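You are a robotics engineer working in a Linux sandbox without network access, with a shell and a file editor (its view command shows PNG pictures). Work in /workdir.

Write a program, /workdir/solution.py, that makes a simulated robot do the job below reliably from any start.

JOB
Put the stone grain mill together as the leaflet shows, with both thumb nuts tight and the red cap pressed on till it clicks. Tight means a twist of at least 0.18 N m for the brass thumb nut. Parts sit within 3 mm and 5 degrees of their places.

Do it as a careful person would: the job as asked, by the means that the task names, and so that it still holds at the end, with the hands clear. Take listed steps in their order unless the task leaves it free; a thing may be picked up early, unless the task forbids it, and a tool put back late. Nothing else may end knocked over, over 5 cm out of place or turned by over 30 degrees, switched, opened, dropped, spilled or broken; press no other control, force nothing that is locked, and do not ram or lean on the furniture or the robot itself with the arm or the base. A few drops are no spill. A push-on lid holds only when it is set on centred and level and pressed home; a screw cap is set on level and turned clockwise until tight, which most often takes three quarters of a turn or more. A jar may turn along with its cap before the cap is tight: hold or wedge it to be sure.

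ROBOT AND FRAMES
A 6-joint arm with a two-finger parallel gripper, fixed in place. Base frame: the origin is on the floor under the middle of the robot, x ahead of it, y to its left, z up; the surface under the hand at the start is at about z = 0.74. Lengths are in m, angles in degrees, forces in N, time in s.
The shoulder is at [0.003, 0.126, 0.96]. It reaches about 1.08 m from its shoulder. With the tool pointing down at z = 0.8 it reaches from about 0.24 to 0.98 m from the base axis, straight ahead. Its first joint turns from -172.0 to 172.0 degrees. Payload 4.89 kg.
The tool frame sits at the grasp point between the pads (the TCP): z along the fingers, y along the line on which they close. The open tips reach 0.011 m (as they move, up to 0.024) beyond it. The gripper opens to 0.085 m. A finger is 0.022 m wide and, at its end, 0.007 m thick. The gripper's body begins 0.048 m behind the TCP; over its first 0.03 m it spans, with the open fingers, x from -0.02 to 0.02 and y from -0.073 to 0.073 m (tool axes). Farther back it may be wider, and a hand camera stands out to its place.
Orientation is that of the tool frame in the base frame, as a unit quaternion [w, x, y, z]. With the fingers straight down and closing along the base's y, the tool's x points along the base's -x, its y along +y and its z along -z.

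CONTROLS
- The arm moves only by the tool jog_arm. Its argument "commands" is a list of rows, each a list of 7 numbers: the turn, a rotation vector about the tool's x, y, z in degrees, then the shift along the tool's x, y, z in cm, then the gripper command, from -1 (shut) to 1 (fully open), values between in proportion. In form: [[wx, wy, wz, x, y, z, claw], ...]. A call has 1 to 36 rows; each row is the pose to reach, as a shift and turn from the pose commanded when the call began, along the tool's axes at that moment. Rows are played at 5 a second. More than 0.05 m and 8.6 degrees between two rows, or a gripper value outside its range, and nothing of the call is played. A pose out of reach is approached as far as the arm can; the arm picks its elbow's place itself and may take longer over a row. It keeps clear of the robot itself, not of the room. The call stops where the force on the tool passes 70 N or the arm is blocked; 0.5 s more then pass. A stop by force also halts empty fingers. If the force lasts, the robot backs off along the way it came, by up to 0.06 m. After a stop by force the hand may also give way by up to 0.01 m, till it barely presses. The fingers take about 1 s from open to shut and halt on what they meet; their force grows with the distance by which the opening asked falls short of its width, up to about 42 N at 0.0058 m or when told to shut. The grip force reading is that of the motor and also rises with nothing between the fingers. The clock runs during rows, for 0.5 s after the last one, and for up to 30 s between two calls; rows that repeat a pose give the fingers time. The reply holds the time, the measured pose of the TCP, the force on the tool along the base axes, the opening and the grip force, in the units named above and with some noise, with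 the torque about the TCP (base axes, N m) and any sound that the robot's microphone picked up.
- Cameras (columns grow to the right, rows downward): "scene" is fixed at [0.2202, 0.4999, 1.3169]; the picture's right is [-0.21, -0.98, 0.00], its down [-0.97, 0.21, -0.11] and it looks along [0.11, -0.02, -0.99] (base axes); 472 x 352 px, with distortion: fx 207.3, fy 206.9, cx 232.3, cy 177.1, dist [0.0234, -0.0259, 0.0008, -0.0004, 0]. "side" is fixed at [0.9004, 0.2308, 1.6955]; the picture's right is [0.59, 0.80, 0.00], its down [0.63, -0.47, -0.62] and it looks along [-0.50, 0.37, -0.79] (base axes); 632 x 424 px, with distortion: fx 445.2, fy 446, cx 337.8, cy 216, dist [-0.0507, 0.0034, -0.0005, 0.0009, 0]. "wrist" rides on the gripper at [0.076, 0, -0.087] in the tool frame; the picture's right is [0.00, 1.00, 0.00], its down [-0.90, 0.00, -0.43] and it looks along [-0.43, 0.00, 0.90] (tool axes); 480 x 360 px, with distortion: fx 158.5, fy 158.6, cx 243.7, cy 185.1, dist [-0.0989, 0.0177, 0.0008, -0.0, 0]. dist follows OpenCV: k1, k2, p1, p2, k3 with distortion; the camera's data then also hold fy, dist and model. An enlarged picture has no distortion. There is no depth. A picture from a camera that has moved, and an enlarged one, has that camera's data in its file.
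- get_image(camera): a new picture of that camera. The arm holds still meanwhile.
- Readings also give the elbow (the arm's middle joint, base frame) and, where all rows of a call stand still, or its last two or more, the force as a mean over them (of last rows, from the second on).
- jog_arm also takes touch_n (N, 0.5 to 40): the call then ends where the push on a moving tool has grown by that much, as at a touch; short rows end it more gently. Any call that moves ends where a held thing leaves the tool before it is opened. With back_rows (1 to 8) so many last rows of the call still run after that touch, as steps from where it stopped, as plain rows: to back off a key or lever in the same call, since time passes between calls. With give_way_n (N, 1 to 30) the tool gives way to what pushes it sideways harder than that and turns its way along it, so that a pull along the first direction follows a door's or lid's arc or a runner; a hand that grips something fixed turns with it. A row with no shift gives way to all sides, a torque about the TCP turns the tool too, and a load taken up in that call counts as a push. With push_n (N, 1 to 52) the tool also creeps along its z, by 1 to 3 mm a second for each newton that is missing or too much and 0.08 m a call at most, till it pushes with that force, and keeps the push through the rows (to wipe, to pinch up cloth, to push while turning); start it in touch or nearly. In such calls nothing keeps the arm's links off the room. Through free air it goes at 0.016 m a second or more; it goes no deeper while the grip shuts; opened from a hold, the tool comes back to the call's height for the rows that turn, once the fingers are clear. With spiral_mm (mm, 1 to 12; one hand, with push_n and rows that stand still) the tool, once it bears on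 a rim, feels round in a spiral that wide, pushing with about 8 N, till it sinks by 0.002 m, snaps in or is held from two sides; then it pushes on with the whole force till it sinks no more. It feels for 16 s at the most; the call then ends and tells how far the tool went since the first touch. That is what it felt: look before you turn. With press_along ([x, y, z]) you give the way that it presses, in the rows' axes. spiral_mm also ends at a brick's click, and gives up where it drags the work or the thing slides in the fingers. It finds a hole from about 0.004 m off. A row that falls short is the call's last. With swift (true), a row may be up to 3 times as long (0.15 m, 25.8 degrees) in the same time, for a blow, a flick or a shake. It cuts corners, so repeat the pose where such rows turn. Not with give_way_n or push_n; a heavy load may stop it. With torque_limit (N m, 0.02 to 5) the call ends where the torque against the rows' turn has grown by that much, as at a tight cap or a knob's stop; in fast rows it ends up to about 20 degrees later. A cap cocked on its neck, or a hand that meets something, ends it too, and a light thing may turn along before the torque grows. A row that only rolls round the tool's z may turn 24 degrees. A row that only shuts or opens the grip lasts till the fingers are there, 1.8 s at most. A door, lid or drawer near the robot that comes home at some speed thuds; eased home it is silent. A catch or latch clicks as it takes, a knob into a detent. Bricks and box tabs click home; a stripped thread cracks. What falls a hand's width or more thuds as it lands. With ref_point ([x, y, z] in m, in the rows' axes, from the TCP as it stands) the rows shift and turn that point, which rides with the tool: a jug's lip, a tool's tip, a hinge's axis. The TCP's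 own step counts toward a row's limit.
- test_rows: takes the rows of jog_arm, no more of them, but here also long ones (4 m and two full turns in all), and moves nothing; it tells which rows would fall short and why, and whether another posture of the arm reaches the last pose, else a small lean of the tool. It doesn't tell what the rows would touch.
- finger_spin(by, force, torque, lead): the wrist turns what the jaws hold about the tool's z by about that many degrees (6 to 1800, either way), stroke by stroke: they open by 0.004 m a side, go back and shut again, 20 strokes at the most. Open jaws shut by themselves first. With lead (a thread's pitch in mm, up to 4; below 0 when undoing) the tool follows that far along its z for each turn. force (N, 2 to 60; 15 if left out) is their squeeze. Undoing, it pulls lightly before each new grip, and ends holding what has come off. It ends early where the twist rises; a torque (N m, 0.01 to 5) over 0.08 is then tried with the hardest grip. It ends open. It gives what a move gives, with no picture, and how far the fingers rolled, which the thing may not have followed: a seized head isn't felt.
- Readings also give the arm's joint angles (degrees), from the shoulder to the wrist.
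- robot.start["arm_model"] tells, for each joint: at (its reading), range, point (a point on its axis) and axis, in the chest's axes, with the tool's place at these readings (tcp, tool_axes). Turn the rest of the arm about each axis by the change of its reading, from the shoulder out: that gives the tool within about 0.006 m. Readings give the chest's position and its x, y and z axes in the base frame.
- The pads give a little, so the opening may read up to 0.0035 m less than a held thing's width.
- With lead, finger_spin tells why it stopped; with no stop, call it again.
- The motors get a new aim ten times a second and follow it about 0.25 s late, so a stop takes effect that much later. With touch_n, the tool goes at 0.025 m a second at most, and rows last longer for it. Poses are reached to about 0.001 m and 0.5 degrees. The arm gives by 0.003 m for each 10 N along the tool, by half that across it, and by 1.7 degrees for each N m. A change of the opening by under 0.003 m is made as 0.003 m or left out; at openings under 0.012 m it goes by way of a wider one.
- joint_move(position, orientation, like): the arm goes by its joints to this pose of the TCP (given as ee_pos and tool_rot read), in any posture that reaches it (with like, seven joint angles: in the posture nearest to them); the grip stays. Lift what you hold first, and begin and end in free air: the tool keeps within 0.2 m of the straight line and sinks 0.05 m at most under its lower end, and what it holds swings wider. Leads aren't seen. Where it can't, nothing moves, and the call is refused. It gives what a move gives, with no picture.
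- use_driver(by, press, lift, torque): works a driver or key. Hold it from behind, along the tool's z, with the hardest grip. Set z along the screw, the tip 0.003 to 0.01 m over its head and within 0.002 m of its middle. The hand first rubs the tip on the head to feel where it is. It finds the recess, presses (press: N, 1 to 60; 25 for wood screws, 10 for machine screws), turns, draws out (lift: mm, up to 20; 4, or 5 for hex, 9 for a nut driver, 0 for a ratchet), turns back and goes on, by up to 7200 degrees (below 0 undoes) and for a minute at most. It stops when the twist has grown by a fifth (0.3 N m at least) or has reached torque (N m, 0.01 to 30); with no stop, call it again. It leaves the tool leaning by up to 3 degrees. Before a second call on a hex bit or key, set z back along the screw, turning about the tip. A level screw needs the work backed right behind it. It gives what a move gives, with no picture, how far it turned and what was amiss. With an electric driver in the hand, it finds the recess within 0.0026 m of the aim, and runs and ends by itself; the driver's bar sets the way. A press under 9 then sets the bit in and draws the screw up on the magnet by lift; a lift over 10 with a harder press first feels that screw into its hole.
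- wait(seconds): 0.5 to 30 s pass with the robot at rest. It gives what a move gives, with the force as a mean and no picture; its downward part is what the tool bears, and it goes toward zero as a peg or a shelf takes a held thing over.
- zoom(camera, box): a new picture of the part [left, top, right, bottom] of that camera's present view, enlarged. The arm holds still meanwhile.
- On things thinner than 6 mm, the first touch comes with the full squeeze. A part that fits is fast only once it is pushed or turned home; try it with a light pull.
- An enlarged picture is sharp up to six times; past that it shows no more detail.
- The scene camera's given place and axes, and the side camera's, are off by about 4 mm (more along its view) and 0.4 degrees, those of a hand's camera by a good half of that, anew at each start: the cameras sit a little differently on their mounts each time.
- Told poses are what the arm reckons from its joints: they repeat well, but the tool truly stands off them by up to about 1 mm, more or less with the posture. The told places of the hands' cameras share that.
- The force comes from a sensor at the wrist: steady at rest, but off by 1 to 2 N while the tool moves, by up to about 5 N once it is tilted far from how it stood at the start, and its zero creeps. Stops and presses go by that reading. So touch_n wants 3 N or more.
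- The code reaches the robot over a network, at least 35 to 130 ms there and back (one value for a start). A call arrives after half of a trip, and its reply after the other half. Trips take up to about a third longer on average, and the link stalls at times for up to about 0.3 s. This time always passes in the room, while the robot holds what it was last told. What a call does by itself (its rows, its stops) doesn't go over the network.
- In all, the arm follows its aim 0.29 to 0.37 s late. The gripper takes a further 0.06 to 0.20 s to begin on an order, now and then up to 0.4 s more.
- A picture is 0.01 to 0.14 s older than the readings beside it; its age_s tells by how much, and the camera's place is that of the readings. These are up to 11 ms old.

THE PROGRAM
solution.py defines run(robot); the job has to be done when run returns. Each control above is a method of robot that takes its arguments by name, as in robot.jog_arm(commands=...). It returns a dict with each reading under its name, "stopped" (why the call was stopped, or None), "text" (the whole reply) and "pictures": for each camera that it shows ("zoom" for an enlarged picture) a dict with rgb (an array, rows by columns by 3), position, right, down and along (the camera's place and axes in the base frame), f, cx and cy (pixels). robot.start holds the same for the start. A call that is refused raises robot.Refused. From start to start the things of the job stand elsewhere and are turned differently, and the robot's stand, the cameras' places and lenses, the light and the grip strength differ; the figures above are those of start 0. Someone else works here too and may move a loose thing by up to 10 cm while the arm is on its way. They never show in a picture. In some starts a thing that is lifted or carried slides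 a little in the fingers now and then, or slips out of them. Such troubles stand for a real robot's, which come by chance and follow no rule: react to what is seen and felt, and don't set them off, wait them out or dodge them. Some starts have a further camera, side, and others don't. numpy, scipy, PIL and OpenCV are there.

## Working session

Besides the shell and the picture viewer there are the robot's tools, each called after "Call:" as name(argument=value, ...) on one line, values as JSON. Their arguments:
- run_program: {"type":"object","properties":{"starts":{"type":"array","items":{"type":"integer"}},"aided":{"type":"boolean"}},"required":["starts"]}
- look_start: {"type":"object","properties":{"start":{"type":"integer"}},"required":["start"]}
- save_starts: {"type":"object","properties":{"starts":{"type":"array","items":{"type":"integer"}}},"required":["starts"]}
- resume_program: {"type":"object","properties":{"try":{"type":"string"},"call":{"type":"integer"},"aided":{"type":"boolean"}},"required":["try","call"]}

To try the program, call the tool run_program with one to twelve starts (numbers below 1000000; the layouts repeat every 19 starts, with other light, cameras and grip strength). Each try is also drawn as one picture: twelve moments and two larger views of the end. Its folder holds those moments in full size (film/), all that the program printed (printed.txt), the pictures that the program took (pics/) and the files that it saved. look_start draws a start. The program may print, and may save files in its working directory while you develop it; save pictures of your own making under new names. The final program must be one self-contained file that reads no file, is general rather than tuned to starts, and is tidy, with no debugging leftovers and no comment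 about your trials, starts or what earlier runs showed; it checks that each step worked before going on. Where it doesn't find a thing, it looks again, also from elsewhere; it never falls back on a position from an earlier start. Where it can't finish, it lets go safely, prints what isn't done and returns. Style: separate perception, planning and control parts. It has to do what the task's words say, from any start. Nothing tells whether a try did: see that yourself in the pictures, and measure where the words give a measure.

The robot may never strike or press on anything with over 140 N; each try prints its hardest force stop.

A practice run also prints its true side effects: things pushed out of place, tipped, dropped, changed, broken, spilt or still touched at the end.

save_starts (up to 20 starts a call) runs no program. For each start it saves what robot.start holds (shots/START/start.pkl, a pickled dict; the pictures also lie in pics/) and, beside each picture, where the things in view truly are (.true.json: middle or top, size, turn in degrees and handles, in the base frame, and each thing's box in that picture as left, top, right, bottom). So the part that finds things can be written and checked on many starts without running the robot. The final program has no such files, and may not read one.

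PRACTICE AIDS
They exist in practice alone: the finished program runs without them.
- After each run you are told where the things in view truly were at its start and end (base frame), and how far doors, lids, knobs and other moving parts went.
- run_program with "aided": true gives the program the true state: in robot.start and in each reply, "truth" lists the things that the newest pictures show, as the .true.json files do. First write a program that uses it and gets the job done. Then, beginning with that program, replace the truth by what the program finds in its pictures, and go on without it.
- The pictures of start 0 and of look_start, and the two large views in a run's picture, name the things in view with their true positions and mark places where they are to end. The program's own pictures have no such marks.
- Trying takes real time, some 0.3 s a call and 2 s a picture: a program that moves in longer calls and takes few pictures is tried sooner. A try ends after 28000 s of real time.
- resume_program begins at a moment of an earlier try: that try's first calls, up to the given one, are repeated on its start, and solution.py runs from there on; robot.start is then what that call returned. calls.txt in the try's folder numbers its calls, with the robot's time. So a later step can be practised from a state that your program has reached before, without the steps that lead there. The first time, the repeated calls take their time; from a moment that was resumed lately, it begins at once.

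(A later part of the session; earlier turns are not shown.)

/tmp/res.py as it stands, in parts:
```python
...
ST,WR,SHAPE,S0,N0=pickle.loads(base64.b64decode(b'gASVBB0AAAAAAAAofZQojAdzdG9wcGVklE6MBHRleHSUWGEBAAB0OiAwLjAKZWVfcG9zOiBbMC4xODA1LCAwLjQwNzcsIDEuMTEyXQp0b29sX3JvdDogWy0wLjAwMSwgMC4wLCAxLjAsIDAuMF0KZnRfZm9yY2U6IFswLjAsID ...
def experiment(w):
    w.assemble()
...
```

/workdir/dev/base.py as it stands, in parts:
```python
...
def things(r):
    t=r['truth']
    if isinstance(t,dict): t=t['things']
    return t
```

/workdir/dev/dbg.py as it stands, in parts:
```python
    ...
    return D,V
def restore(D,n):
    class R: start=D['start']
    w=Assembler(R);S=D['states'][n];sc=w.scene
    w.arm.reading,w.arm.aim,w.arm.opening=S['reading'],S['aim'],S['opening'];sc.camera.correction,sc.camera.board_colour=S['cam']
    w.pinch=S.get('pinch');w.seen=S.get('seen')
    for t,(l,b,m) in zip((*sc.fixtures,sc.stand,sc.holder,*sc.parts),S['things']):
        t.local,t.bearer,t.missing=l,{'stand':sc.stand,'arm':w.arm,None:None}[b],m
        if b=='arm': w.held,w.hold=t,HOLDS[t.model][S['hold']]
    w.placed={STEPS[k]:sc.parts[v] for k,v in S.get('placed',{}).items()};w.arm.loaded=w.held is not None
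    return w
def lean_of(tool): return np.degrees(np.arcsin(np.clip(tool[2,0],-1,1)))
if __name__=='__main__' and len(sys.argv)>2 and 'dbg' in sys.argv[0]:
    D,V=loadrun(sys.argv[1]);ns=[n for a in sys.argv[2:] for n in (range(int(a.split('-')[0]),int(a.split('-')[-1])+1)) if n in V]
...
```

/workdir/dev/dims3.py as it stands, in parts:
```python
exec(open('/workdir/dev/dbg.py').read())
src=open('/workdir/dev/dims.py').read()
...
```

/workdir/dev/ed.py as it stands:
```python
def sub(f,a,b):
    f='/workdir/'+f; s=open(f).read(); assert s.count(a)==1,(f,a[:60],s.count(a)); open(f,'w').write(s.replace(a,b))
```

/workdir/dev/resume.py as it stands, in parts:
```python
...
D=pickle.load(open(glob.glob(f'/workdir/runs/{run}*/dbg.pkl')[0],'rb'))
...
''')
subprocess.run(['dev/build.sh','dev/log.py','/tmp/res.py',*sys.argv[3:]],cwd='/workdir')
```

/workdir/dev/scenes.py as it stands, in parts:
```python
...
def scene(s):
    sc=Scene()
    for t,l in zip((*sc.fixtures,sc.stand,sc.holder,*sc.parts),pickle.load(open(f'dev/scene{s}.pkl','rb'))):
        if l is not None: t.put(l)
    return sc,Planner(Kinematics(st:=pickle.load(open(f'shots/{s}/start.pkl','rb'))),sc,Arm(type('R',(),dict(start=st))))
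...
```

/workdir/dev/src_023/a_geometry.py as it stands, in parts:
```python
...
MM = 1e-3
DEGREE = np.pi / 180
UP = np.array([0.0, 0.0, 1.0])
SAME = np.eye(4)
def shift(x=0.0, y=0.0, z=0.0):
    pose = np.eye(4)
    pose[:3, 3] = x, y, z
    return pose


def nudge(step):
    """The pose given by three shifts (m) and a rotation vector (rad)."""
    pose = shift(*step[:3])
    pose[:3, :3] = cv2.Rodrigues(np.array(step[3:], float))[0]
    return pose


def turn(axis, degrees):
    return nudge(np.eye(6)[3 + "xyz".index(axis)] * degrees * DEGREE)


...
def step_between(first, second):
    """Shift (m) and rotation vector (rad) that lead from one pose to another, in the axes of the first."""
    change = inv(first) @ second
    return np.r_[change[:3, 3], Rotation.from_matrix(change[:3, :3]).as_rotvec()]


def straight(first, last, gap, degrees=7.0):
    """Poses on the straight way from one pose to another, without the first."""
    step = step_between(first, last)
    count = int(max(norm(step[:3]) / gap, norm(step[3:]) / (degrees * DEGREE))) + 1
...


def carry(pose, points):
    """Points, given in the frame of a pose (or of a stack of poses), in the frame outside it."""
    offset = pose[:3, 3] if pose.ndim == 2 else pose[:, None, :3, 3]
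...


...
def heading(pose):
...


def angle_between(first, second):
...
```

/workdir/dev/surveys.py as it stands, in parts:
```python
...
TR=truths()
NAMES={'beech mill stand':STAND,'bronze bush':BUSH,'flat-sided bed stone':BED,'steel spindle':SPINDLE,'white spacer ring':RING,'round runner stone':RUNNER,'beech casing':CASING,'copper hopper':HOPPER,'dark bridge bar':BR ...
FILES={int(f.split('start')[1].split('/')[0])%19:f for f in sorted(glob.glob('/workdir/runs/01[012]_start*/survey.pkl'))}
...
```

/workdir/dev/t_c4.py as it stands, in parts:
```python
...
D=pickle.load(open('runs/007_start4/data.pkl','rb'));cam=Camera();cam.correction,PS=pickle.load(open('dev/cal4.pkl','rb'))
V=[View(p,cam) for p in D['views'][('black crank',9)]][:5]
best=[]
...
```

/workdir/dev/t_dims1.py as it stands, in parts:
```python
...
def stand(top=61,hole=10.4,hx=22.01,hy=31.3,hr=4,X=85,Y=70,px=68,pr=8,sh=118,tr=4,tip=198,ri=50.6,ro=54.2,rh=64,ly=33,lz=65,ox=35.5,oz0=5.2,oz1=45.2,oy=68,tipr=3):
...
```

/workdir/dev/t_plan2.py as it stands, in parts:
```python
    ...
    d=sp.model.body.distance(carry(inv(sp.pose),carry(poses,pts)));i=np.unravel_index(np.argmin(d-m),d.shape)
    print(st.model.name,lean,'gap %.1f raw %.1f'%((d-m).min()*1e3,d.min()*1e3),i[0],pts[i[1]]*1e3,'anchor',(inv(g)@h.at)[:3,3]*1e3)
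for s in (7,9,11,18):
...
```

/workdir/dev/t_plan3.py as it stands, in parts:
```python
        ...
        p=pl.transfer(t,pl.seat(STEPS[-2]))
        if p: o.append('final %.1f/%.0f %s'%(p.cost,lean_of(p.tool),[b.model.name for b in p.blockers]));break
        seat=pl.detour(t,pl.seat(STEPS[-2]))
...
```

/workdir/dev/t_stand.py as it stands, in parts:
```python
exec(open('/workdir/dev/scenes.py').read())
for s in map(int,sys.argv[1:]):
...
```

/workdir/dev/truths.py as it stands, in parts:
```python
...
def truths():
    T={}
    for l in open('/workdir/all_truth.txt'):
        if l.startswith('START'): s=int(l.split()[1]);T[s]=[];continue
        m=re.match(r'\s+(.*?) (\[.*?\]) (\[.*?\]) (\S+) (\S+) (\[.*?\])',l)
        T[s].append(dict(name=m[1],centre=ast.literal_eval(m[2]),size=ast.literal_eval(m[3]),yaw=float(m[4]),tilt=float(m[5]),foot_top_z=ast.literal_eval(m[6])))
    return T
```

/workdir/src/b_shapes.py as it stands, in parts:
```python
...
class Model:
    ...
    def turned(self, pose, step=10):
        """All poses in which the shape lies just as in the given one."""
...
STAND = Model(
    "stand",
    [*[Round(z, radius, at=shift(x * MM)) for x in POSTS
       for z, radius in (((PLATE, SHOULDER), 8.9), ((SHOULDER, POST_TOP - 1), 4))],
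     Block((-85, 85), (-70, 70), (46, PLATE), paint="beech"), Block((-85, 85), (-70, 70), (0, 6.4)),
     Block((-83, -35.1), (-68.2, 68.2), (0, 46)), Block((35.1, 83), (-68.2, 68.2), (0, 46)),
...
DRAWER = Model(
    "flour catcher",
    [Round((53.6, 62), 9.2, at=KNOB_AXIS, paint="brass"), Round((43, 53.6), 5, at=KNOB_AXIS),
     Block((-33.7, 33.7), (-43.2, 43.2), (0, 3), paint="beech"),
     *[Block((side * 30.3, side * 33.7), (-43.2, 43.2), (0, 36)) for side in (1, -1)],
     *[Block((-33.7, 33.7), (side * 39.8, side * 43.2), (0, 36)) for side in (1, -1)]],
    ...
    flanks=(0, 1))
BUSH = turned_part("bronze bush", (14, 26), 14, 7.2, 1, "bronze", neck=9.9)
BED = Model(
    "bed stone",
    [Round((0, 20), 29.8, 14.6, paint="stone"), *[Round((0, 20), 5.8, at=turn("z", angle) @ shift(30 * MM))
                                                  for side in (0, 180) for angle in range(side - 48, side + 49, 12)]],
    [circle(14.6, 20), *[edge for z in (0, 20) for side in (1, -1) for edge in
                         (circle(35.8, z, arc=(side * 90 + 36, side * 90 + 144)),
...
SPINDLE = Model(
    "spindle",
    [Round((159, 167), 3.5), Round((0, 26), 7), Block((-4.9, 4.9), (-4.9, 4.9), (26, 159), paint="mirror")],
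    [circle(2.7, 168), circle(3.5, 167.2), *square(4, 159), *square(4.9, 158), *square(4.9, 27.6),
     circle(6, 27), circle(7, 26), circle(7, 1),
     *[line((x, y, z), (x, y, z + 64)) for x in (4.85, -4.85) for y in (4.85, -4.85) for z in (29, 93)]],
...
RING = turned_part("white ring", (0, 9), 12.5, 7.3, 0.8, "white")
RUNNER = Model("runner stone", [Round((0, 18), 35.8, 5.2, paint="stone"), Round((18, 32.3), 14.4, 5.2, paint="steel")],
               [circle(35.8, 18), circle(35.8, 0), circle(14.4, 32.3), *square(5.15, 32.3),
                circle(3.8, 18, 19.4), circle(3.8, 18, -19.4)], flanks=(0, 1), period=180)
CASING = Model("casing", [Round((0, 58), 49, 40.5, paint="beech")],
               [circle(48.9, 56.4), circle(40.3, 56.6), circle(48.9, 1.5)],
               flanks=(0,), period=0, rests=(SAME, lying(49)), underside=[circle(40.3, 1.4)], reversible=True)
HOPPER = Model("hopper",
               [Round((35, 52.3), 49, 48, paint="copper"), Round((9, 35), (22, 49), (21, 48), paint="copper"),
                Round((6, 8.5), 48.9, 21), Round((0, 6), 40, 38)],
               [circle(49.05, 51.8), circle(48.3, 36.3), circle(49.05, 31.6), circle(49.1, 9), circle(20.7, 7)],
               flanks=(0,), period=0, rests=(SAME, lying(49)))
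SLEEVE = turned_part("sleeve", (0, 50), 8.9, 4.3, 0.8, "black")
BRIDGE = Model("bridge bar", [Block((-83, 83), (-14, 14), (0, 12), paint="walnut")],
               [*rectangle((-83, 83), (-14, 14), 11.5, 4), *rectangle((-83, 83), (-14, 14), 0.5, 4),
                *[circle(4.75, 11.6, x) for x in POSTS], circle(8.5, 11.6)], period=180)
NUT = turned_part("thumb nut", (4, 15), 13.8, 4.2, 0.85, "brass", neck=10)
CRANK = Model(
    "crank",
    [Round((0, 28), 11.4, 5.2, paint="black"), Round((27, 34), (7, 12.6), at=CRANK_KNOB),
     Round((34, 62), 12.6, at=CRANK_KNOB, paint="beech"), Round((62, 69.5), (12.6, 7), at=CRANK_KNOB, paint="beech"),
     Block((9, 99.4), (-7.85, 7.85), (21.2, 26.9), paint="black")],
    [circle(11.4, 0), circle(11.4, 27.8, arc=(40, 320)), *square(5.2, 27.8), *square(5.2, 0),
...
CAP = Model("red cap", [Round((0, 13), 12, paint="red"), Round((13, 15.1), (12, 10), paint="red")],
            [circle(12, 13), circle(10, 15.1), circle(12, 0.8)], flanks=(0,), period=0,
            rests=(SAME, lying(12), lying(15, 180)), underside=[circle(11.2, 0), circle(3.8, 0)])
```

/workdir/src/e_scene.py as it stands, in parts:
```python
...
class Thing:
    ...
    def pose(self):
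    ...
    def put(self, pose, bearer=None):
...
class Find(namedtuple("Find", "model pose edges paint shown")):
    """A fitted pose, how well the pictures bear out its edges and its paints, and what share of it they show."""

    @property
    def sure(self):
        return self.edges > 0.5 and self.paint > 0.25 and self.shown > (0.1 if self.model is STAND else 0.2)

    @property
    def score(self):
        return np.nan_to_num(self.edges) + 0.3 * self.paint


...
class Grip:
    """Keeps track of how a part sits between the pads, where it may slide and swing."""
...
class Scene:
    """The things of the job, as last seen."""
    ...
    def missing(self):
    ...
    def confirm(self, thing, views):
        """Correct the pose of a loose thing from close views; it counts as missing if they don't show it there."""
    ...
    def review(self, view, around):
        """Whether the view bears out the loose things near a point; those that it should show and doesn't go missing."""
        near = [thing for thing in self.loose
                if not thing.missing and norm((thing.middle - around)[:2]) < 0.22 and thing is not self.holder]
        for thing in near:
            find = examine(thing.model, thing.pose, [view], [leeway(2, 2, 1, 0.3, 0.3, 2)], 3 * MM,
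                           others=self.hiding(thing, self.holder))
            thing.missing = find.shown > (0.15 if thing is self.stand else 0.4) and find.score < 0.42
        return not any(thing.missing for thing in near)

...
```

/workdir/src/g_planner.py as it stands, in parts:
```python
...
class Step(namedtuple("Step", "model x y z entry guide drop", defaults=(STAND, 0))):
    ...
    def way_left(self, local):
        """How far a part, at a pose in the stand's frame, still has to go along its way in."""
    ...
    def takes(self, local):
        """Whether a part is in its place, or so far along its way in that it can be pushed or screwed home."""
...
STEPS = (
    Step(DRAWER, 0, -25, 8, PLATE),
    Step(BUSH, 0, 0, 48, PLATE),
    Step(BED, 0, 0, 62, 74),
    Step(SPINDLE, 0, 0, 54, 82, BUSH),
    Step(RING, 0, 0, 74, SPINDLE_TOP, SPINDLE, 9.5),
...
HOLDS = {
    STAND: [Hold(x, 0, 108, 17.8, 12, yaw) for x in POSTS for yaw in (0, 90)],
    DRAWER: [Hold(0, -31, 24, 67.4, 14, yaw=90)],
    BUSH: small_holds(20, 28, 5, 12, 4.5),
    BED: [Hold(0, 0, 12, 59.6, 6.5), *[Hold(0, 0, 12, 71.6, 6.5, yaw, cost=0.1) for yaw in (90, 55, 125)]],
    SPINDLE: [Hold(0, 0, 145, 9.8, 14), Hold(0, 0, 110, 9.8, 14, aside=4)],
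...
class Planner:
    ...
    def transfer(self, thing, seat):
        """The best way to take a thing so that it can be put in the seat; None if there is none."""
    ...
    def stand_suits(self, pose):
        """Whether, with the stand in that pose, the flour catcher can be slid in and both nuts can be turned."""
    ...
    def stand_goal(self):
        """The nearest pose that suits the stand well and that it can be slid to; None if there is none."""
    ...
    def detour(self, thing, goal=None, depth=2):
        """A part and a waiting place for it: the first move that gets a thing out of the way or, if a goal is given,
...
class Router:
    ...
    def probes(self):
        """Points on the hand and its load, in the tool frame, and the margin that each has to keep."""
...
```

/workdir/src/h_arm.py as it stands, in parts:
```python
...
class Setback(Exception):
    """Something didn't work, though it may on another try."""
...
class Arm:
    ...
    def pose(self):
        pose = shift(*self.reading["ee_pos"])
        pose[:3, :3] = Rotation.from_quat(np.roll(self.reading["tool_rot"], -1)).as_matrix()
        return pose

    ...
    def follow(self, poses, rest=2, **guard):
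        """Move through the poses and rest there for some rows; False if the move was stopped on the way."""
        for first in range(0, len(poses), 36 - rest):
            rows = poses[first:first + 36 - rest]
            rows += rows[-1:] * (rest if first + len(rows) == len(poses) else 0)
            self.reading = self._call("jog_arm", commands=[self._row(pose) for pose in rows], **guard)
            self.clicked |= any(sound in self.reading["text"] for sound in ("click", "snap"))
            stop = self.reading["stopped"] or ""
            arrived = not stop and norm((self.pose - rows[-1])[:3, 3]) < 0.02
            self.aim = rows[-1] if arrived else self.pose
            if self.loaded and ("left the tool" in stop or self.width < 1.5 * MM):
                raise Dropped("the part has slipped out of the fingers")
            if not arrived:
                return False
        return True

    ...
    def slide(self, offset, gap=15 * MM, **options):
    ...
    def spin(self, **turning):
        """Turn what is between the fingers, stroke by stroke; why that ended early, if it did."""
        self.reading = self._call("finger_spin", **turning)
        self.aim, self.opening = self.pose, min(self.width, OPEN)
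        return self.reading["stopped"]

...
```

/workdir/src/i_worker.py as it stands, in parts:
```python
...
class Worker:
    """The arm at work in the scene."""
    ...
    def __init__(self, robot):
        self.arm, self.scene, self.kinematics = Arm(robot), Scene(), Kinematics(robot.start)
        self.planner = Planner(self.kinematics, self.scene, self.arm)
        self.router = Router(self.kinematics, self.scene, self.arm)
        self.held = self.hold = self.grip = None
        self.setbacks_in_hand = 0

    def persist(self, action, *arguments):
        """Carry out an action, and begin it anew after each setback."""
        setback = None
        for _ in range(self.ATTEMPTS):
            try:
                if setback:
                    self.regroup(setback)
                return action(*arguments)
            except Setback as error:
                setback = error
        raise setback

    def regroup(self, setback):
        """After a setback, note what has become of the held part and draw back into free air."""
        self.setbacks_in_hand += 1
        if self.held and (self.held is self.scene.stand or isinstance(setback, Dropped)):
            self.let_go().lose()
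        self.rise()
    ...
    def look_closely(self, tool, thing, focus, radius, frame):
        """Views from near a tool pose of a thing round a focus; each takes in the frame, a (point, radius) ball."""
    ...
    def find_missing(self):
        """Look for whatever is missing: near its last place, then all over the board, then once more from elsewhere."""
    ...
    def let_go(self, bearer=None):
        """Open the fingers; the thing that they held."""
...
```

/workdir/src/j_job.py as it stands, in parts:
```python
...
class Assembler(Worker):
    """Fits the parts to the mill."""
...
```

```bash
        arm.set_opening(OPEN)
        _, hold, pose, tool, *_ = self.plan_transfer(thing, seat)
        views = self.look_closely(hover @ tool, thing, carry(pose, hold.at[:3, 3]), 2 * radius, (thing.middle, radius))
        if not self.scene.confirm(thing, views):
            raise Setback(f"the {thing.model.name} isn't where it was")
        _, hold, pose, tool, *_ = self.plan_transfer(thing, seat)
        arm.set_opening(hold.wide)
        self.travel(hover @ tool)
        arm.trim(hover @ tool, 0 * UP)
        self.check_surroundings(thing.middle)
        arm.glide(tool, touch_n=3)
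        if norm((arm.pose - tool)[:3, 3]) > 2.5 * MM:
            raise Setback(f"the fingers met something on their way to the {thing.model.name}")
        arm.set_opening(0)
        if not max(hold.width - 4.5 * MM, 1.5 * MM) < arm.width < hold.width + 3 * MM:
            arm.set_opening(hold.wide)
            thing.missing = True
            raise Setback(f"the fingers missed the {thing.model.name}")
        thing.put(hold.centred(pose, arm.pose), arm)
        self.held, self.hold, self.grip = thing, hold, Grip(thing, arm.pose, hold.width)
        arm.loaded, self.setbacks_in_hand = True, 0

    def pick(self, thing, seat):
        self.grasp(thing, seat)
        self.measure_held()
        self.rise()

    def measure_held(self):
        """See how the held part sits in the fingers; whether it has slid since the last look."""
        slid = self.grip.update([self.look(*ball, at_held=True) for ball in self.grip.sights], self.scene.hiding())
        if self.held.tumbled:
            raise Setback(f"the {self.held.model.name} isn't seen in the fingers")
        return slid

    def let_go(self, bearer=None):
        """Open the fingers; the thing that they held."""
        thing, self.held = self.held, None
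        thing.put(thing.pose, bearer)
        thing.tumbled = thing.pose[2, 2] < 0.9
        self.arm.set_opening(self.hold.loose)
        return thing

    def abandon(self):
        """Lower the held part till it bears, however it sits in the fingers, and let go; the thing that was held."""
        self.arm.slide(-(self.router.headroom(self.arm.pose) + 30 * MM) * UP, 4 * MM, touch_n=4)
        thing = self.let_go()
        thing.lose()
        return thing

    def tool_for(self, seat):
        tool = self.planner.delivery(self.held, self.hold, seat)
        if tool is None:
            raise Setback(f"the {self.held.model.name} can't be brought to its place")
        return tool

    def approach(self, seat):
        """Bring the held part over a seat, and see that all is as it was, there and in the fingers."""
        self.travel(shift(*seat.way[-1]) @ self.tool_for(seat))
        self.check_surroundings(seat.poses[0][:3, 3])
        self.measure_held()

    def lower(self, seat):
        """Lower the held part into a seat till it bears, trying a little aside where it catches."""
        arm, part, tool, caught = self.arm, self.held, self.tool_for(seat), np.inf
        place, across = tool @ part.local, arm.NOTCH * np.array([np.cross(tool[:3, 1], UP), tool[:3, 1]])
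        mouth = shift(*seat.way[-1] - (self.planner.STANDOFF - 5 * MM) * UP) @ tool
        self.travel(mouth)
        arm.trim(mouth, part.local[:3, 3])
        while True:
            arm.slide(((place - arm.aim @ part.local)[2, 3] - 2.5 * MM) * UP, 2 * MM, touch_n=5)
            short = (part.pose - place)[2, 3]
            if 1.8 * MM < short < caught - 2 * MM:
                slid = self.measure_held()
                short = caught = (part.pose - place)[2, 3]
                above = shift(z=short + 2 * MM) @ place @ inv(part.local) if slid else shift(z=2 * MM) @ arm.pose
                probes = [np.zeros(2)] * slid + self.PROBES
            if short <= 1.8 * MM:
                return
            if not probes:
                raise Setback(f"the {part.model.name} doesn't go down to its place")
            arm.follow([shift(z=2 * MM) @ arm.aim] * 2 + straight(arm.aim, shift(*probes.pop(0) @ across) @ above, 0.02))

    def set_down(self, seat):
        """Put the held part down in a waiting place: on the board, or in a hole of the holder."""
        holder = self.scene.holder
        if not holder.missing and holder not in seat.avoid:
            before, hole = holder.pose, seat.poses[0][:3, 3] + 16 * MM * UP
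            above = shift(*seat.way[-1]) @ self.tool_for(seat)
            self.scene.confirm(holder, self.look_closely(above, holder, hole, 35 * MM, (hole, 60 * MM)))
            seat = seat._replace(poses=[holder.pose @ inv(before) @ pose for pose in seat.poses])
        self.approach(seat)
        self.lower(seat)
        self.let_go()
        self.rise()

    def put_away(self):
        """Set the held part down in a waiting place or, if that can't be done, on any free spot."""
        if not self.held.tumbled and self.setbacks_in_hand < 4:
            for seat in self.planner.parkings(self.held):
                if self.planner.delivery(self.held, self.hold, seat) is not None:
                    return self.set_down(seat)
        tool = self.router.over_spot(self.held, self.planner.free_spots(self.held))
        if tool is not None and self.router.route(tool):
            self.travel(tool)
        self.abandon()
        return self.rise()
E
cat > src/j_job.py <<'E'


# ======================================================================================
# Control: the job
# ======================================================================================

class Assembler(Worker):
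    """Fits the parts to the mill."""

    NUT_PITCH, NUT_TORQUE = 1.25, 0.28

    def __init__(self, robot):
        super().__init__(robot)
        # The part that has been put on the mill for each step, and the steps whose nut or cap has been made fast.
        self.placed, self.fast, self.stand_goal = {}, set(), None

    def shift_stand(self):
        """Slide the stand a little if the work on it can't be done where it is."""
        stand, planner = self.scene.stand, self.planner
        for _ in range(4):
            if planner.stand_suits(stand.pose):
                return
            if self.stand_goal is None:
                self.stand_goal = planner.stand_goal()
            seat = self.stand_goal is not None and planner.stand_seat(self.stand_goal)
            if not seat:
                return
            self.grasp(stand, seat)
            self.arm.glide(self.stand_goal @ inv(stand.local), 4 * MM, touch_n=20)
            self.let_go().lose()
            self.find_missing()

    def fetch(self, step):
        """Pick up a part for the step, first moving what is in its way, or the part itself, to a waiting place."""
        planner = self.planner
        for _ in range(8):
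            seat = planner.seat(step)
            things = [thing for thing in self.scene.loose if thing.model is step.model and not thing.missing]
            if not things:
                raise Setback(f"the {step.model.name} isn't found")
            options = [(planner.transfer(thing, seat), thing) for thing in things]
            transfer, thing = min(options, key=lambda option: option[0].cost if option[0] else np.inf)
            if transfer and not transfer.blockers:
                self.arm.set_opening(OPEN)
                self.line_up(step, transfer.give)
                return self.pick(thing, planner.seat(step))
            move = planner.detour(transfer.blockers[0]) if transfer else planner.detour(thing, seat)
            if move is None:
                break
            self.pick(*move)
            self.set_down(move[1])
        raise Setback(f"no way is found to bring the {step.model.name} to its place")

    def confirm_stand(self, close):
        if not self.scene.confirm_stand(self.look(self.scene.stand.middle, 0.13), close):
            raise Setback("the mill isn't where it was")

    def line_up(self, step, tool):
        """Look at the step's place on the mill from close by, with the hand turned as it will be there."""
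        guide, focus = self.scene.fitted(step.guide), carry(self.scene.stand.pose, step.focus)
        above = shift(*self.planner.seat(step).way[-1]) @ tool
        close = self.look_closely(above, guide, focus, step.radius, (focus, step.radius))
        self.confirm_stand(close)
        if guide.model is not STAND:
            self.scene.refine_guide(guide, close)

    def enter_drawer(self, step, seat):
        """Bring the flour catcher into its opening, as far as the fingers can go along."""
        arm, drawer, tool = self.arm, self.held, self.tool_for(seat)
        entry = [pose @ inv(drawer.local) for pose in drawer_entry(self.scene.stand.pose @ step.place)]
        self.travel(shift(*seat.way[-1]) @ tool)
        if arm.glide(entry[0], touch_n=5):
            arm.trim(entry[0], carry(drawer.local, DRAWER_CORNER))
            arm.follow([row for pair in zip(entry, entry[1:]) for row in straight(*pair, 2 * MM, 2) + [pair[1]] * 2])
            arm.glide(tool, 3 * MM, touch_n=3)
        if norm((tool - arm.pose)[:3, 3]) > 20 * MM:
            raise Setback("the flour catcher doesn't go in")

    def place(self, step):
        """Bring the held part to the mill and leave it there. One that slips out over its place may yet be in it."""
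        part, seat = self.held, self.planner.seat(step)
        self.arm.clicked = False
        try:
            self.approach(seat)
            if step.model is DRAWER:
                self.enter_drawer(step, seat)
            else:
                self.lower(seat)
            if step.model is CAP and self.press(15):
                self.fast.add(step)
        except Dropped:
            if norm((part.pose - seat.poses[0])[:2, 3]) > (45 * MM if step.model is DRAWER else 10 * MM):
                raise
        self.placed[step] = self.let_go(self.scene.stand)
        left = {DRAWER: step.way_left(part.local), NUT: step.drop * MM}.get(step.model, 0)
        part.local = shift(*left * step.way_out) @ step.place @ turn("z", heading(part.local))
        self.rise((step.entry + 10) * MM)

    def inspect(self, step):
        """Look at the step's part on the mill, and give its pose. One that sits amiss counts as loose again."""
        scene, part = self.scene, self.placed[step]
        radius = part.model.body.radius + 15 * MM
        close = self.look_closely(self.arm.pose, part, part.middle, 2 * radius, (part.middle, radius))
        self.confirm_stand(close)
        way_out = scene.stand.pose[:3, :3] @ step.way_out
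        find = scene.find_fitted(part, close, [offset * MM * way_out for offset in (4, -4, 10, -10)])
        local = inv(scene.stand.pose) @ find.pose
        if not (find.edges > 0.42 and step.takes(local)):
            if step not in self.fast:
                self.placed.pop(step).lose()
            raise Setback(f"the {part.model.name} isn't seen in its place")
        part.local = shift(*(step.way_left(local) - step.way_left(part.local)) * step.way_out) @ part.local
        return find.pose

    def push_drawer(self, step, _):
        """Push the flour catcher home with the shut fingertips."""
        arm, drawer, home = self.arm, self.scene.drawer, self.planner.pushing(step)
        if home is None:
            raise Setback("the knob of the flour catcher can't be reached")
        way, out = self.scene.stand.pose[:3, 1], step.way_left(drawer.local) + 6 * MM
        arm.set_opening(0)
        self.travel(shift(*40 * MM * UP - out * way) @ home)
        if arm.slide(-40 * MM * UP, touch_n=4):
            arm.slide(out * way, 2 * MM, touch_n=3)
            drawer.local = step.place @ shift(y=(arm.pose - home)[:3, 3] @ way)
            arm.slide(-6 * MM * way)
        self.rise()

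    def spin_nut(self, step, pose):
        """Spin a nut that sits on its post down, for a while or till it is tight."""
        arm, hold = self.arm, HOLDS[NUT][0]
        tool = self.planner.over(pose, hold, self.placed[step])
        if tool is None:
            raise Setback("the thumb nut can't be reached from above")
        arm.set_opening(hold.wide)
        self.travel(shift(z=20 * MM) @ tool)
        arm.trim(shift(z=20 * MM) @ tool, 0 * UP)
        if not arm.glide(tool, touch_n=3):
            raise Setback("the fingers met something on their way to the thumb nut")
        stop = arm.spin(by=1800, force=25, lead=self.NUT_PITCH, torque=self.NUT_TORQUE)
        if "torque asked" in (stop or ""):
            self.fast.add(step)
        self.rise()

    def press(self, force):
        """Press straight down with a force, unless there has been a click already; whether there has been one."""
        if not self.arm.clicked:
            self.arm.slide(-(4 + 0.4 * force) * MM * UP, MM, touch_n=force)
            self.arm.slide(0.3 * MM * (self.arm.force[2] - 2) * UP)
        return self.arm.clicked

    def press_cap(self, step, pose):
        """Press the cap on with the shut fingertips."""
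        tool = self.planner.over(pose, Hold(0, 0, 15, 0, 0), self.placed[step])
        if tool is None:
            raise Setback("the red cap can't be reached from above")
        self.arm.set_opening(0)
        self.travel(shift(z=20 * MM) @ tool)
        self.arm.glide(tool, 2 * MM, touch_n=3)
        if not (self.press(20) or self.press(36)):
            raise Setback("the red cap doesn't click")
        self.fast.add(step)
        self.rise()

    def do(self, step):
        """Carry out one step of the leaflet, or what is left of it after a setback."""
        if self.held and (self.held.model is not step.model or self.held.tumbled or self.setbacks_in_hand > 1):
            self.put_away()
        self.find_missing()
        if self.held:
            self.line_up(step, self.tool_for(self.planner.seat(step)))
        elif step not in self.placed:
            if not self.placed:
                self.shift_stand()
            self.fetch(step)
        if self.held:
            self.place(step)
        finish = {DRAWER: self.push_drawer, NUT: self.spin_nut, CAP: self.press_cap}.get(step.model)
        for _ in range(8):
            pose = self.inspect(step)
            home = step.way_left(self.placed[step].local) < 2 * MM
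            if not finish or home and (step in self.fast or step.model is DRAWER):
                return
            finish(step, pose)
        raise Setback(f"the {step.model.name} doesn't go home")

    def withdraw(self):
        """Put down whatever is still held, and draw the hand back."""
        if self.held:
            self.put_away()
        self.rise(0.3)

    def assemble(self):
        steps = list(STEPS)
        try:
            self.persist(self.survey)
            while steps:
                self.persist(self.do, steps[0])
                steps.pop(0)
        except Setback as setback:
            print(f"Not done: {', '.join(step.model.name for step in steps)}; {setback}.")
            if isinstance(setback, Dropped):
                self.let_go()
        try:
            self.persist(self.withdraw)
        except Setback as setback:
            print(f"Not done: drawing the hand back; {setback}.")


def run(robot):
    Assembler(robot).assemble()
E
python3 - <<'E'
exec(open('/workdir/dev/ed.py').read())
sub('src/g_planner.py','''    def _is_clear(self, rows, needed):''','''    def within_reach(self, offset):
        """As much of a shift from the tool's pose as the arm can make."""
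        shares = np.linspace(1, 0, 11)
        reached = self.reachable([shift(*share * offset) @ self.arm.pose for share in shares])
        return offset * (shares[np.argmax(reached)] if reached.any() else 0.3)

    def _is_clear(self, rows, needed):''')
E
dev/build.sh; awk 'length>120 {print FILENAME": "FNR}' src/*.py
```

```text
2288 solution.py
src/e_scene.py: 279
src/i_worker.py: 235
```

```bash
cd /workdir && python3 - <<'E'
exec(open('/workdir/dev/ed.py').read())
sub('src/i_worker.py','''        setback = None
        for _ in range(self.ATTEMPTS):
            try:
                if setback:
                    self.regroup(setback)
                return action(*arguments)
            except Setback as error:
                setback = error
        raise setback

    def regroup(self, setback):
        """After a setback, note what has become of the held part and draw back into free air."""
        self.setbacks_in_hand += 1
''','''        for _ in range(self.ATTEMPTS):
            try:
                if self.setback:
                    self.regroup()
                return action(*arguments)
            except Setback as setback:
                self.setback = setback
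        raise self.setback

    def regroup(self):
        """After a setback, note what has become of the held part and draw back into free air."""
        setback, self.setback = self.setback, None
        self.setbacks_in_hand += 1
''')
sub('src/i_worker.py','''        self.setbacks_in_hand = 0

    def persist''','''        self.setback, self.setbacks_in_hand = None, 0

    def persist''')
sub('src/i_worker.py','''            self.scene.confirm(holder, self.look_closely(above, holder, hole, 35 * MM, (hole, 60 * MM)))
''','''            if not self.scene.confirm(holder, self.look_closely(above, holder, hole, 35 * MM, (hole, 60 * MM))):
                raise Setback("the holder isn't where it was")
''')
sub('src/i_worker.py','''            arm.follow([shift(z=2 * MM) @ arm.aim] * 2 + straight(arm.aim, shift(*probes.pop(0) @ across) @ above, 0.02))''','''            lifted = shift(z=2 * MM) @ arm.aim
            arm.follow([lifted, lifted, *straight(lifted, shift(*probes.pop(0) @ across) @ above, 5 * MM)])''')
sub('src/e_scene.py','''"""Whether the view bears out the loose things near a point; those that it should show and doesn't go missing."""''','''"""Whether a view bears out the loose things near a point; any that it should show and doesn't is missing."""''')
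sub('src/j_job.py','''            if isinstance(setback, Dropped):
                self.let_go()
''','')
sub('src/j_job.py','''# The part that has been put on the mill for each step, and the steps whose nut or cap has been made fast.''','''# The part that is on the mill for each step, and the steps whose part has been pushed, screwed or pressed fast.''')
sub('src/j_job.py','''            arm.slide(-6 * MM * way)
''','''            self.fast.add(step)
            arm.slide(-6 * MM * way)
''')
sub('src/j_job.py','''            home = step.way_left(self.placed[step].local) < 2 * MM
            if not finish or home and (step in self.fast or step.model is DRAWER):
''','''            if not finish or step in self.fast and step.way_left(self.placed[step].local) < 2 * MM:
''')
sub('src/j_job.py','''        self.find_missing()
        if self.held:
            self.line_up''','''        self.find_missing()
        for part in self.spares(step):
            if step.takes(inv(self.scene.stand.pose) @ part.pose):
                part.put(part.pose, self.scene.stand)
                self.placed[step] = part
        if self.held:
            self.line_up''')
sub('src/j_job.py','''    def fetch(self, step):''','''    def spares(self, step):
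        """The loose parts that could serve for a step."""
        return [thing for thing in self.scene.loose if thing.model is step.model and not thing.missing]

    def fetch(self, step):''')
sub('src/j_job.py','''            things = [thing for thing in self.scene.loose if thing.model is step.model and not thing.missing]
            if not things:
                raise Setback(f"the {step.model.name} isn't found")
            options = [(planner.transfer(thing, seat), thing) for thing in things]
''','''            options = [(planner.transfer(thing, seat), thing) for thing in self.spares(step)]
            if not options:
                raise Setback(f"the {step.model.name} isn't found")
''')
E
cat > dev/log.py <<'E'


# ---------------------------------------------------------------- dev logging
import pickle, time, traceback, re
np.set_printoptions(precision=2, suppress=True, linewidth=200)
import builtins,sys
LOGF=open('log.txt','w')
def print(*a,**k):
    k.pop('file',None); builtins.print(*a,file=LOGF,flush=True,**k)
    if a and str(a[0]).startswith(('!!!','END','Not done','Traceback')): builtins.print(*a)
W=None; TRUTH={}; NPIC=[0]; OV=[]
TN={'beech mill stand':STAND,'bronze bush':BUSH,'flat-sided bed stone':BED,'steel spindle':SPINDLE,'white spacer ring':RING,'round runner stone':RUNNER,'beech casing':CASING,'copper hopper':HOPPER,'dark bridge bar':BRIDGE,'black crank':CRANK,'flour catcher':DRAWER,'black sleeve':SLEEVE,'brass thumb nut':NUT,'red spindle cap':CAP}
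def fmt(P): return f"{P[:3,3]*1e3} yaw {heading(P):.1f} tilt {angle_between(P[:3,2],UP):.1f}"
def stepf(a,b): return step_between(a,b)*[1e3,1e3,1e3,57.3,57.3,57.3]
class Spy:
    def __init__(s,r): s.r=r; s.start=r.start; s.Refused=r.Refused; s.n=0
    def __getattr__(s,k):
        f=getattr(s.r,k)
        def g(**a):
            o=f(**a); s.n+=1
            if k=='zoom': NPIC[0]=s.n; TRUTH['last']=o.get('truth',[])
            extra={x:y for x,y in a.items() if x!='commands'}
            snd=re.findall(r'heard[^\n]*',o['text'])
            if snd or k not in('zoom',) and (k!='jog_arm' or 'push_n' in a or o.get('stopped')):
                st=o.get('stopped'); st='touch' if st and 'as much as was asked' in st else st
                hp=(inv(W.scene.stand.pose)@shift(*o['ee_pos'])@shift(*W.arm.pose[:3,:3]@W.held.local[:3,3]))[:3,3]*1e3 if W.held and k!='zoom' else ''
                print(f"    #{s.n} {k[:6]} {list(extra.values())} {st} at{hp} F={np.array(o.get('mean force',o.get('ft_force')))} T={np.array(o.get('ft_torque'))} w={o.get('grip_width',0)*1e3:.1f} {snd or ''}")
                if k=='finger_spin': print('      tool z',(o['ee_pos'][2]-W.scene.ground)*1e3,[l for l in o['text'].split('\n') if 'roll' in l])
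            if k=='jog_arm' and not o.get('stopped'):
                r=a['commands'][-1]; e=stepf(W.arm.aim@nudge(np.r_[np.array(r[3:6])/100,np.array(r[:3])*DEGREE]),shift(*o['ee_pos'])@nudge(np.r_[0,0,0,Rotation.from_quat(np.roll(o['tool_rot'],-1)).as_rotvec()]))
                if np.abs(e).max()>3 and 'push_n' not in a: print('  SHORT',s.n,len(a['commands']),e,o['text'].replace('\n',' | ')[:900])
            return o
        return g
_examine=examine
QUIET=[0];REV=[0]
def examine(model,pose,views,spreads,*a,**k):
    f=_examine(model,pose,views,spreads,*a,**k)
    if QUIET[0]==1 and REV[0] and (f.shown>.4 and f.score<.6 or model is STAND): print(f"    review {model.name} e{f.edges:.2f} p{f.paint:.2f} s{f.shown:.2f}")
    if not QUIET[0]:
        print(f"    see {model.name} #{NPIC[0]} e{f.edges:.2f} p{f.paint:.2f} s{f.shown:.2f} d{stepf(pose@shift(*model.body.middle),f.pose@shift(*model.body.middle))}") if model not in Scene.LOOKALIKES or a[:1] else 0
        OV.append((NPIC[0],model.name,f.pose,pose,[v.n for v in views]))
    return f
_improve=improve
def improve(find,views,*a,**k):
    QUIET[0]+=1; f=_improve(find,views,*a,**k); QUIET[0]-=1
    if not QUIET[0] and f is not find:
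        m=shift(*f.model.body.middle); print(f"    improved {f.model.name} e{f.edges:.2f} p{f.paint:.2f} s{f.shown:.2f} d{stepf(find.pose@m,f.pose@m)}"); OV.append((NPIC[0],f.model.name,f.pose,find.pose,[v.n for v in views]))
    return f
VIEWS={}
def wrap(cls,name,quiet=False,after=None,say=True):
    f=getattr(cls,name)
    def g(self,*a,**k):
        if say: print(f"{name} {[getattr(getattr(x,'model',None),'name','') for x in a if hasattr(x,'model')]} #{W.arm.robot.n} t={W.arm.reading['t']:.0f}")
        QUIET[0]+=quiet; REV[0]=name=='review'
        try: r=f(self,*a,**k)
        finally: QUIET[0]-=quiet; REV[0]=0
        if after: after(self,r,*a)
        return r
    setattr(cls,name,g)
_rg=Worker.regroup
def rg(w): print('!!! SETBACK',w.setback,f'#{w.arm.robot.n}'); _rg(w)
Worker.regroup=rg
def a_look(w,v,*a):
    v.n=NPIC[0]; VIEWS[v.n]=(v.told,v.lens,cv2.imencode('.jpg',v.rgb.astype('u1'),[1,97])[1],w.arm.pose,w.arm.width)
def a_survey(w,r): print('  cam',stepf(SAME,w.scene.camera.correction),'stand',fmt(w.scene.stand.pose),'missing',[t.model.name for t in w.scene.missing])
def a_pick(w,r,t,s): print('  held',t.model.name,'hold',HOLDS[t.model].index(w.hold),'w %.1f'%(w.arm.width*1e3),'lean %.0f'%np.degrees(np.arcsin(w.arm.pose[2,0])),'F',w.arm.force)
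def a_lower(w,r,st): print('  LOWER',w.held.model.name,'gap %.1f'%((w.held.pose-st.poses[0])[2,3]*1e3),'in stand',fmt(inv(w.scene.stand.pose)@w.held.pose),'F',w.arm.force)
def a_align(a,r,tool,p):
    if W.held: print('  trim err',(carry(a.pose,p)-carry(tool,p))*1e3,stepf(tool,a.pose)[3:])
def a_inspect(w,r,st):
    L=inv(w.scene.stand.pose)@r; m=min((stepf(st.place,p) for p in st.model.turned(L,2)),key=lambda s:norm(s[3:])); print('  INSPECT',st.model.name,m)
    T=TRUTH['last']; S=[t for t in T if 'stand' in t['name']]
    for t in T if S else []:
        d=carry(inv(shift(*S[0]['centre'][:2],S[0]['foot_top_z'][0])@turn('z',S[0]['yaw'])),np.array(t['centre']))*1e3
        if TN.get(t['name']) is st.model and norm(np.array(t['centre'])-carry(r,st.model.body.middle))<.03: print('  TRUE',t['name'],d.round(1),'foot',round((t['foot_top_z'][0]-S[0]['foot_top_z'][0])*1e3),'yaw',t['yaw']-S[0]['yaw'],'tilt',t['tilt'],'| stand',S[0]['centre'],S[0]['yaw'])
def a_review(sc,r,*a):
    if not r: print('  review missing',[t.model.name for t in sc.missing])
_mh=Worker.measure_held
def mh(w):
    l=w.held.local; r=_mh(w); T=[t for t in TRUTH['last'] if TN.get(t['name']) is w.held.model and norm(t['centre']-w.held.middle)<.03]; P=w.grip.pinch
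    print('    in hand','SLID'*r,'d',stepf(P,w.held.local@inv(l)@P),*[f"true-believed {(w.arm.pose@P)[:3,:3].T@(t['centre']-w.held.middle)*1e3} tilt {t['tilt']}/{angle_between(w.held.pose[:3,2],UP):.1f}" for t in T]); return r
Worker.measure_held=mh
wrap(Worker,'look',after=a_look,say=False); wrap(Worker,'survey',True,a_survey); _fm=Worker.find_missing
def fm(w):
    M=w.scene.missing
    if M:
        STATES[w.arm.robot.n]=snap(w); t0=time.process_time()
        print('find_missing',[t.model.name for t in M],f'#{w.arm.robot.n}'); QUIET[0]+=1; REV[0]=0
        try: _fm(w)
        finally: QUIET[0]-=1
        for t in M:
            print('  ',t.model.name,'STILL MISSING' if t.missing else 'found '+fmt(shift(z=-w.scene.ground)@t.pose@shift(*t.model.body.middle)),'cpu %.0f'%(time.process_time()-t0),[(x['centre'],x['tilt']) for x in TRUTH['last'] if TN.get(x['name']) is t.model])
            if not t.missing: OV.append((NPIC[0],t.model.name,t.pose,t.pose,sorted(VIEWS)[-3:]))
Worker.find_missing=fm
wrap(Worker,'pick',after=a_pick); wrap(Worker,'set_down'); wrap(Worker,'put_away'); wrap(Worker,'abandon'); wrap(Assembler,'inspect',after=a_inspect); wrap(Assembler,'place'); wrap(Assembler,'spin_nut'); wrap(Assembler,'press_cap'); wrap(Assembler,'push_drawer'); wrap(Assembler,'shift_stand'); wrap(Scene,'review',True,a_review,False)
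wrap(Worker,'lower',after=a_lower,say=False); wrap(Arm,'trim',after=a_align,say=False); wrap(Assembler,'do')
_init=Worker.__init__
def init(self,robot):
    global W
    W=self; _init(self,robot)
Worker.__init__=init
STATES={}
def snap(w):
    sc=w.scene; ths=(*sc.fixtures,sc.stand,sc.holder,*sc.parts)
    return dict(things=[(t.local,'stand' if t.bearer is sc.stand else 'arm' if t.bearer else None,t.missing,t.tumbled) for t in ths],reading={k:v for k,v in w.arm.reading.items() if k not in('pictures','truth')},aim=w.arm.aim,opening=w.arm.opening,
        placed={STEPS.index(k):sc.parts.index(v) for k,v in w.placed.items()},fast=[STEPS.index(k) for k in w.fast],grip=(w.grip.pinch,w.grip.seen,w.grip.edges) if w.held else None,hold=HOLDS[w.held.model].index(w.hold) if w.held else None,cam=(sc.camera.correction,sc.camera.board_colour))
for nm in ('do','place','pick'):
    def mk(f):
        def g(self,*a,**k):
            STATES[self.arm.robot.n]=snap(self); return f(self,*a,**k)
        return g
    setattr(Assembler,nm,mk(getattr(Assembler,nm)))
_run=run
def run(robot):
    t0=time.time()
    try: _run(Spy(robot))
    except Exception: print(traceback.format_exc(limit=-3))
    print('END real %.0f s, cpu %.0f, sim %.0f s, calls %d'%(time.time()-t0,time.process_time(),W.arm.reading['t'],W.arm.robot.n))
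    pickle.dump(dict(views=VIEWS,ov=OV,states={**STATES,'end':snap(W)},start=W.arm.robot.start,cam=(W.scene.camera.correction,W.scene.camera.board_colour)),open('dbg.pkl','wb'))
E
cat > dev/unsnap.py <<'E'
def unsnap(w,S):
    sc=w.scene
    w.arm.reading,w.arm.aim,w.arm.opening=S['reading'],S['aim'],S['opening'];sc.camera.correction,sc.camera.board_colour=S['cam']
    for t,(l,b,m,*tu) in zip((*sc.fixtures,sc.stand,sc.holder,*sc.parts),S['things']):
        t.local,t.bearer,t.missing,t.tumbled=l,{'stand':sc.stand,'arm':w.arm,None:None}[b],m,any(tu)
        if b=='arm':
            w.held,w.hold=t,HOLDS[t.model][S['hold']]; w.grip=Grip(t,w.arm.pose,w.hold.width)
            w.grip.pinch,w.grip.seen,w.grip.edges=S.get('grip') or (S['pinch'],S['seen'],0)
    w.placed={STEPS[k]:sc.parts[v] for k,v in S.get('placed',{}).items()};w.arm.loaded=w.held is not None
    w.fast={STEPS[k] for k in S.get('fast',[])}
    return w
E
python3 - <<'E'
s=open('/workdir/dev/resume.py').read()
a=s.index('def experiment(w):'); b=s.index("subprocess.run")
s=s[:a]+'''def todo(w): return STEPS[max([STEPS.index(k) for k in w.placed],default=0):] if not w.held else [k for k in STEPS if k not in w.placed]
def experiment(w):
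    for st in todo(w): w.persist(w.do,st)
def _run(spy):
    now=spy.start; spy.start={{**ST,'pictures':{{'wrist':{{**WR,'rgb':np.zeros(SHAPE,'u1')}}}}}}; spy.n=N0
    if 'truth' in now: spy.start['truth']=now['truth']
    experiment(unsnap(Assembler(spy),S0))
\'\'\')
subprocess.run(['dev/build.sh','dev/log.py','dev/unsnap.py','/tmp/res.py',*sys.argv[3:]],cwd='/workdir')
'''
open('/workdir/dev/resume.py','w').write(s)
s=open('/workdir/dev/dbg.py').read()
a=s.index('def restore'); b=s.index('def lean_of')
s=s[:a]+'''exec(open('/workdir/dev/unsnap.py').read())
def restore(D,n):
    class R: start=D['start']
    return unsnap(Assembler(R),D['states'][n])
'''+s[b:]
open('/workdir/dev/dbg.py','w').write(s)
E
cat > dev/t_fetch.py <<'E'
exec(open('/workdir/dev/scenes.py').read())
def fetch_sim(sc,pl,st,o):
    n=st.model.name.split()[0 if st.model in (BED,RUNNER) else -1][:4]
    for _ in range(8):
        seat=pl.seat(st);things=[t for t in sc.loose if t.model is st.model]
        tr,thing=min([(pl.transfer(t,seat),t) for t in things],key=lambda o:o[0].cost if o[0] else np.inf)
        if tr and not tr.blockers: o.append(n+' %.1f/%.0f'%(tr.cost,lean_of(tr.give))+'h%d'%HOLDS[thing.model].index(tr.hold)*(tr.hold is not HOLDS[thing.model][0]));return thing
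        t1=time.time();mv=pl.detour(tr.blockers[0]) if tr else pl.detour(thing,seat)
        if mv is None: o.append(n+' STUCK(%.0fs)'%(time.time()-t1));return things[0]
        thing,w=mv;t2=pl.transfer(thing,w);P=t2.give@inv(t2.take)@t2.pose
        o.append('[park %s hold%d lean %.0f cost %.1f moved %.0f z %.0f tilt %.0f %.0fs]'%(thing.model.name,HOLDS[thing.model].index(t2.hold),lean_of(t2.take),t2.cost,norm(P[:2,3]-thing.pose[:2,3])*1e3,(P[2,3]-sc.ground)*1e3,angle_between(P[:3,2],UP),time.time()-t1));thing.put(P)
    o.append('LOOP');return things[0]
def sim(s,only=None):
    sc,pl=scene(s);o=[];t0=time.time()
    if not pl.stand_suits(sc.stand.pose):
        g=pl.stand_goal();o.append('stand '+(str(step_between(sc.stand.pose,g)[[0,1,5]]*[1e3,1e3,57.3]) if g is not None else 'STUCK'))
        if g is not None: sc.stand.put(g)
    for st in STEPS:
        thing=fetch_sim(sc,pl,st,o) if not only or st.model in only else [t for t in sc.loose if t.model is st.model][0]
        thing.put(sc.stand.pose@st.place,sc.stand)
    print(s,'%.0fs'%(time.time()-t0),', '.join(o),flush=True)
if __name__=='__main__' and 't_fetch' in sys.argv[0]:
    for s in map(int,sys.argv[1:]): sim(s)
E
export OMP_NUM_THREADS=1; (python3 dev/t_fetch.py 0 1 2 3 4 5 6 7 8 9 > /tmp/a.txt 2>&1 &  python3 dev/t_fetch.py 10 11 12 13 14 15 16 17 18 > /tmp/b.txt 2>&1; wait); cat /tmp/a.txt /tmp/b.txt
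```

```text
0 9s [park sleeve hold0 lean -0 cost 0.1 moved 195 z -0 tilt 0 0s], catc 0.5/-8, bush 0.4/0, bed 0.4/-0h3, spin 0.0/-0, ring 1.4/48, runn 0.6/32h2, casi 1.0/40, hopp 0.6/32, slee 0.2/0, slee 0.2/0, bar 0.3/0, nut 0.1/0, nut 0.1/0, cran 0.6/-0, cap 0.2/-0
1 8s [park bronze bush hold0 lean 0 cost 0.0 moved 338 z 0 tilt 0 0s], catc 0.6/-8, bush 0.4/0, bed 0.5/-0h3, spin 0.0/-0, ring 1.5/48, runn 0.6/32h2, casi 1.0/40, hopp 0.6/40, slee 0.3/-0, slee 0.3/8, bar 0.4/-0, nut 0.1/0, nut 0.2/0, cran 0.7/-0, cap 0.3/-0
2 10s catc 0.5/-8, bush 0.6/-0, bed 0.6/-0h3, spin 0.0/-0, ring 1.5/48, runn 0.6/32h2, casi 1.0/40, hopp 0.6/32, slee 0.2/-0, slee 0.2/-0, bar 0.4/-0, nut 0.1/-0, nut 0.1/-0, cran 0.9/35h1, cap 0.3/-0
3 8s catc 0.5/-8, bush 0.4/-0, bed 0.5/-0h3, spin 0.0/-0, ring 1.5/48, runn 0.7/32h2, casi 1.0/40, hopp 0.6/40, slee 0.2/-0, slee 0.2/-0, bar 0.4/-0, nut 0.1/-0, nut 0.1/-0, cran 0.6/-0, cap 0.2/-0
Traceback (most recent call last):
  File "/workdir/dev/t_fetch.py", line 23, in <module>
    for s in map(int,sys.argv[1:]): sim(s)
                                    ~~~^^^
  File "/workdir/dev/t_fetch.py", line 19, in sim
    thing=fetch_sim(sc,pl,st,o) if not only or st.model in only else [t for t in sc.loose if t.model is st.model][0]
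          ~~~~~~~~~^^^^^^^^^^^^
  File "/workdir/dev/t_fetch.py", line 8, in fetch_sim
    t1=time.time();mv=pl.detour(tr.blockers[0]) if tr else pl.detour(thing,seat)
                                                           ~~~~~~~~~^^^^^^^^^^^^
  File "/workdir/src/g_planner.py", line 339, in detour
    if there and not there.blockers and self._leads_on(thing, seat.poses[0], [goal, *parkings[:lies]]):
                                                                                     ~~~~~~~~^^^^^^^
TypeError: slice indices must be integers or None or have an __index__ method
10 7s stand [-28. -28. -21.], [park sleeve hold0 lean 0 cost 0.1 moved 198 z -0 tilt 0 0s], catc 0.5/-8, bush 0.4/0, bed 0.5/-0h3, spin 0.1/-0, ring 1.3/48, runn 0.6/32h2, casi 1.0/40, hopp 0.7/48, slee 0.3/0, slee 0.4/16, bar 0.6/-8, nut 0.1/0, nut 0.1/0, cran 0.5/-0, cap 0.2/-0
Traceback (most recent call last):
  File "/workdir/dev/t_fetch.py", line 23, in <module>
    for s in map(int,sys.argv[1:]): sim(s)
                                    ~~~^^^
  File "/workdir/dev/t_fetch.py", line 19, in sim
    thing=fetch_sim(sc,pl,st,o) if not only or st.model in only else [t for t in sc.loose if t.model is st.model][0]
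          ~~~~~~~~~^^^^^^^^^^^^
  File "/workdir/dev/t_fetch.py", line 8, in fetch_sim
    t1=time.time();mv=pl.detour(tr.blockers[0]) if tr else pl.detour(thing,seat)
                                                           ~~~~~~~~~^^^^^^^^^^^^
  File "/workdir/src/g_planner.py", line 339, in detour
    if there and not there.blockers and self._leads_on(thing, seat.poses[0], [goal, *parkings[:lies]]):
                                                                                     ~~~~~~~~^^^^^^^
TypeError: slice indices must be integers or None or have an __index__ method
```

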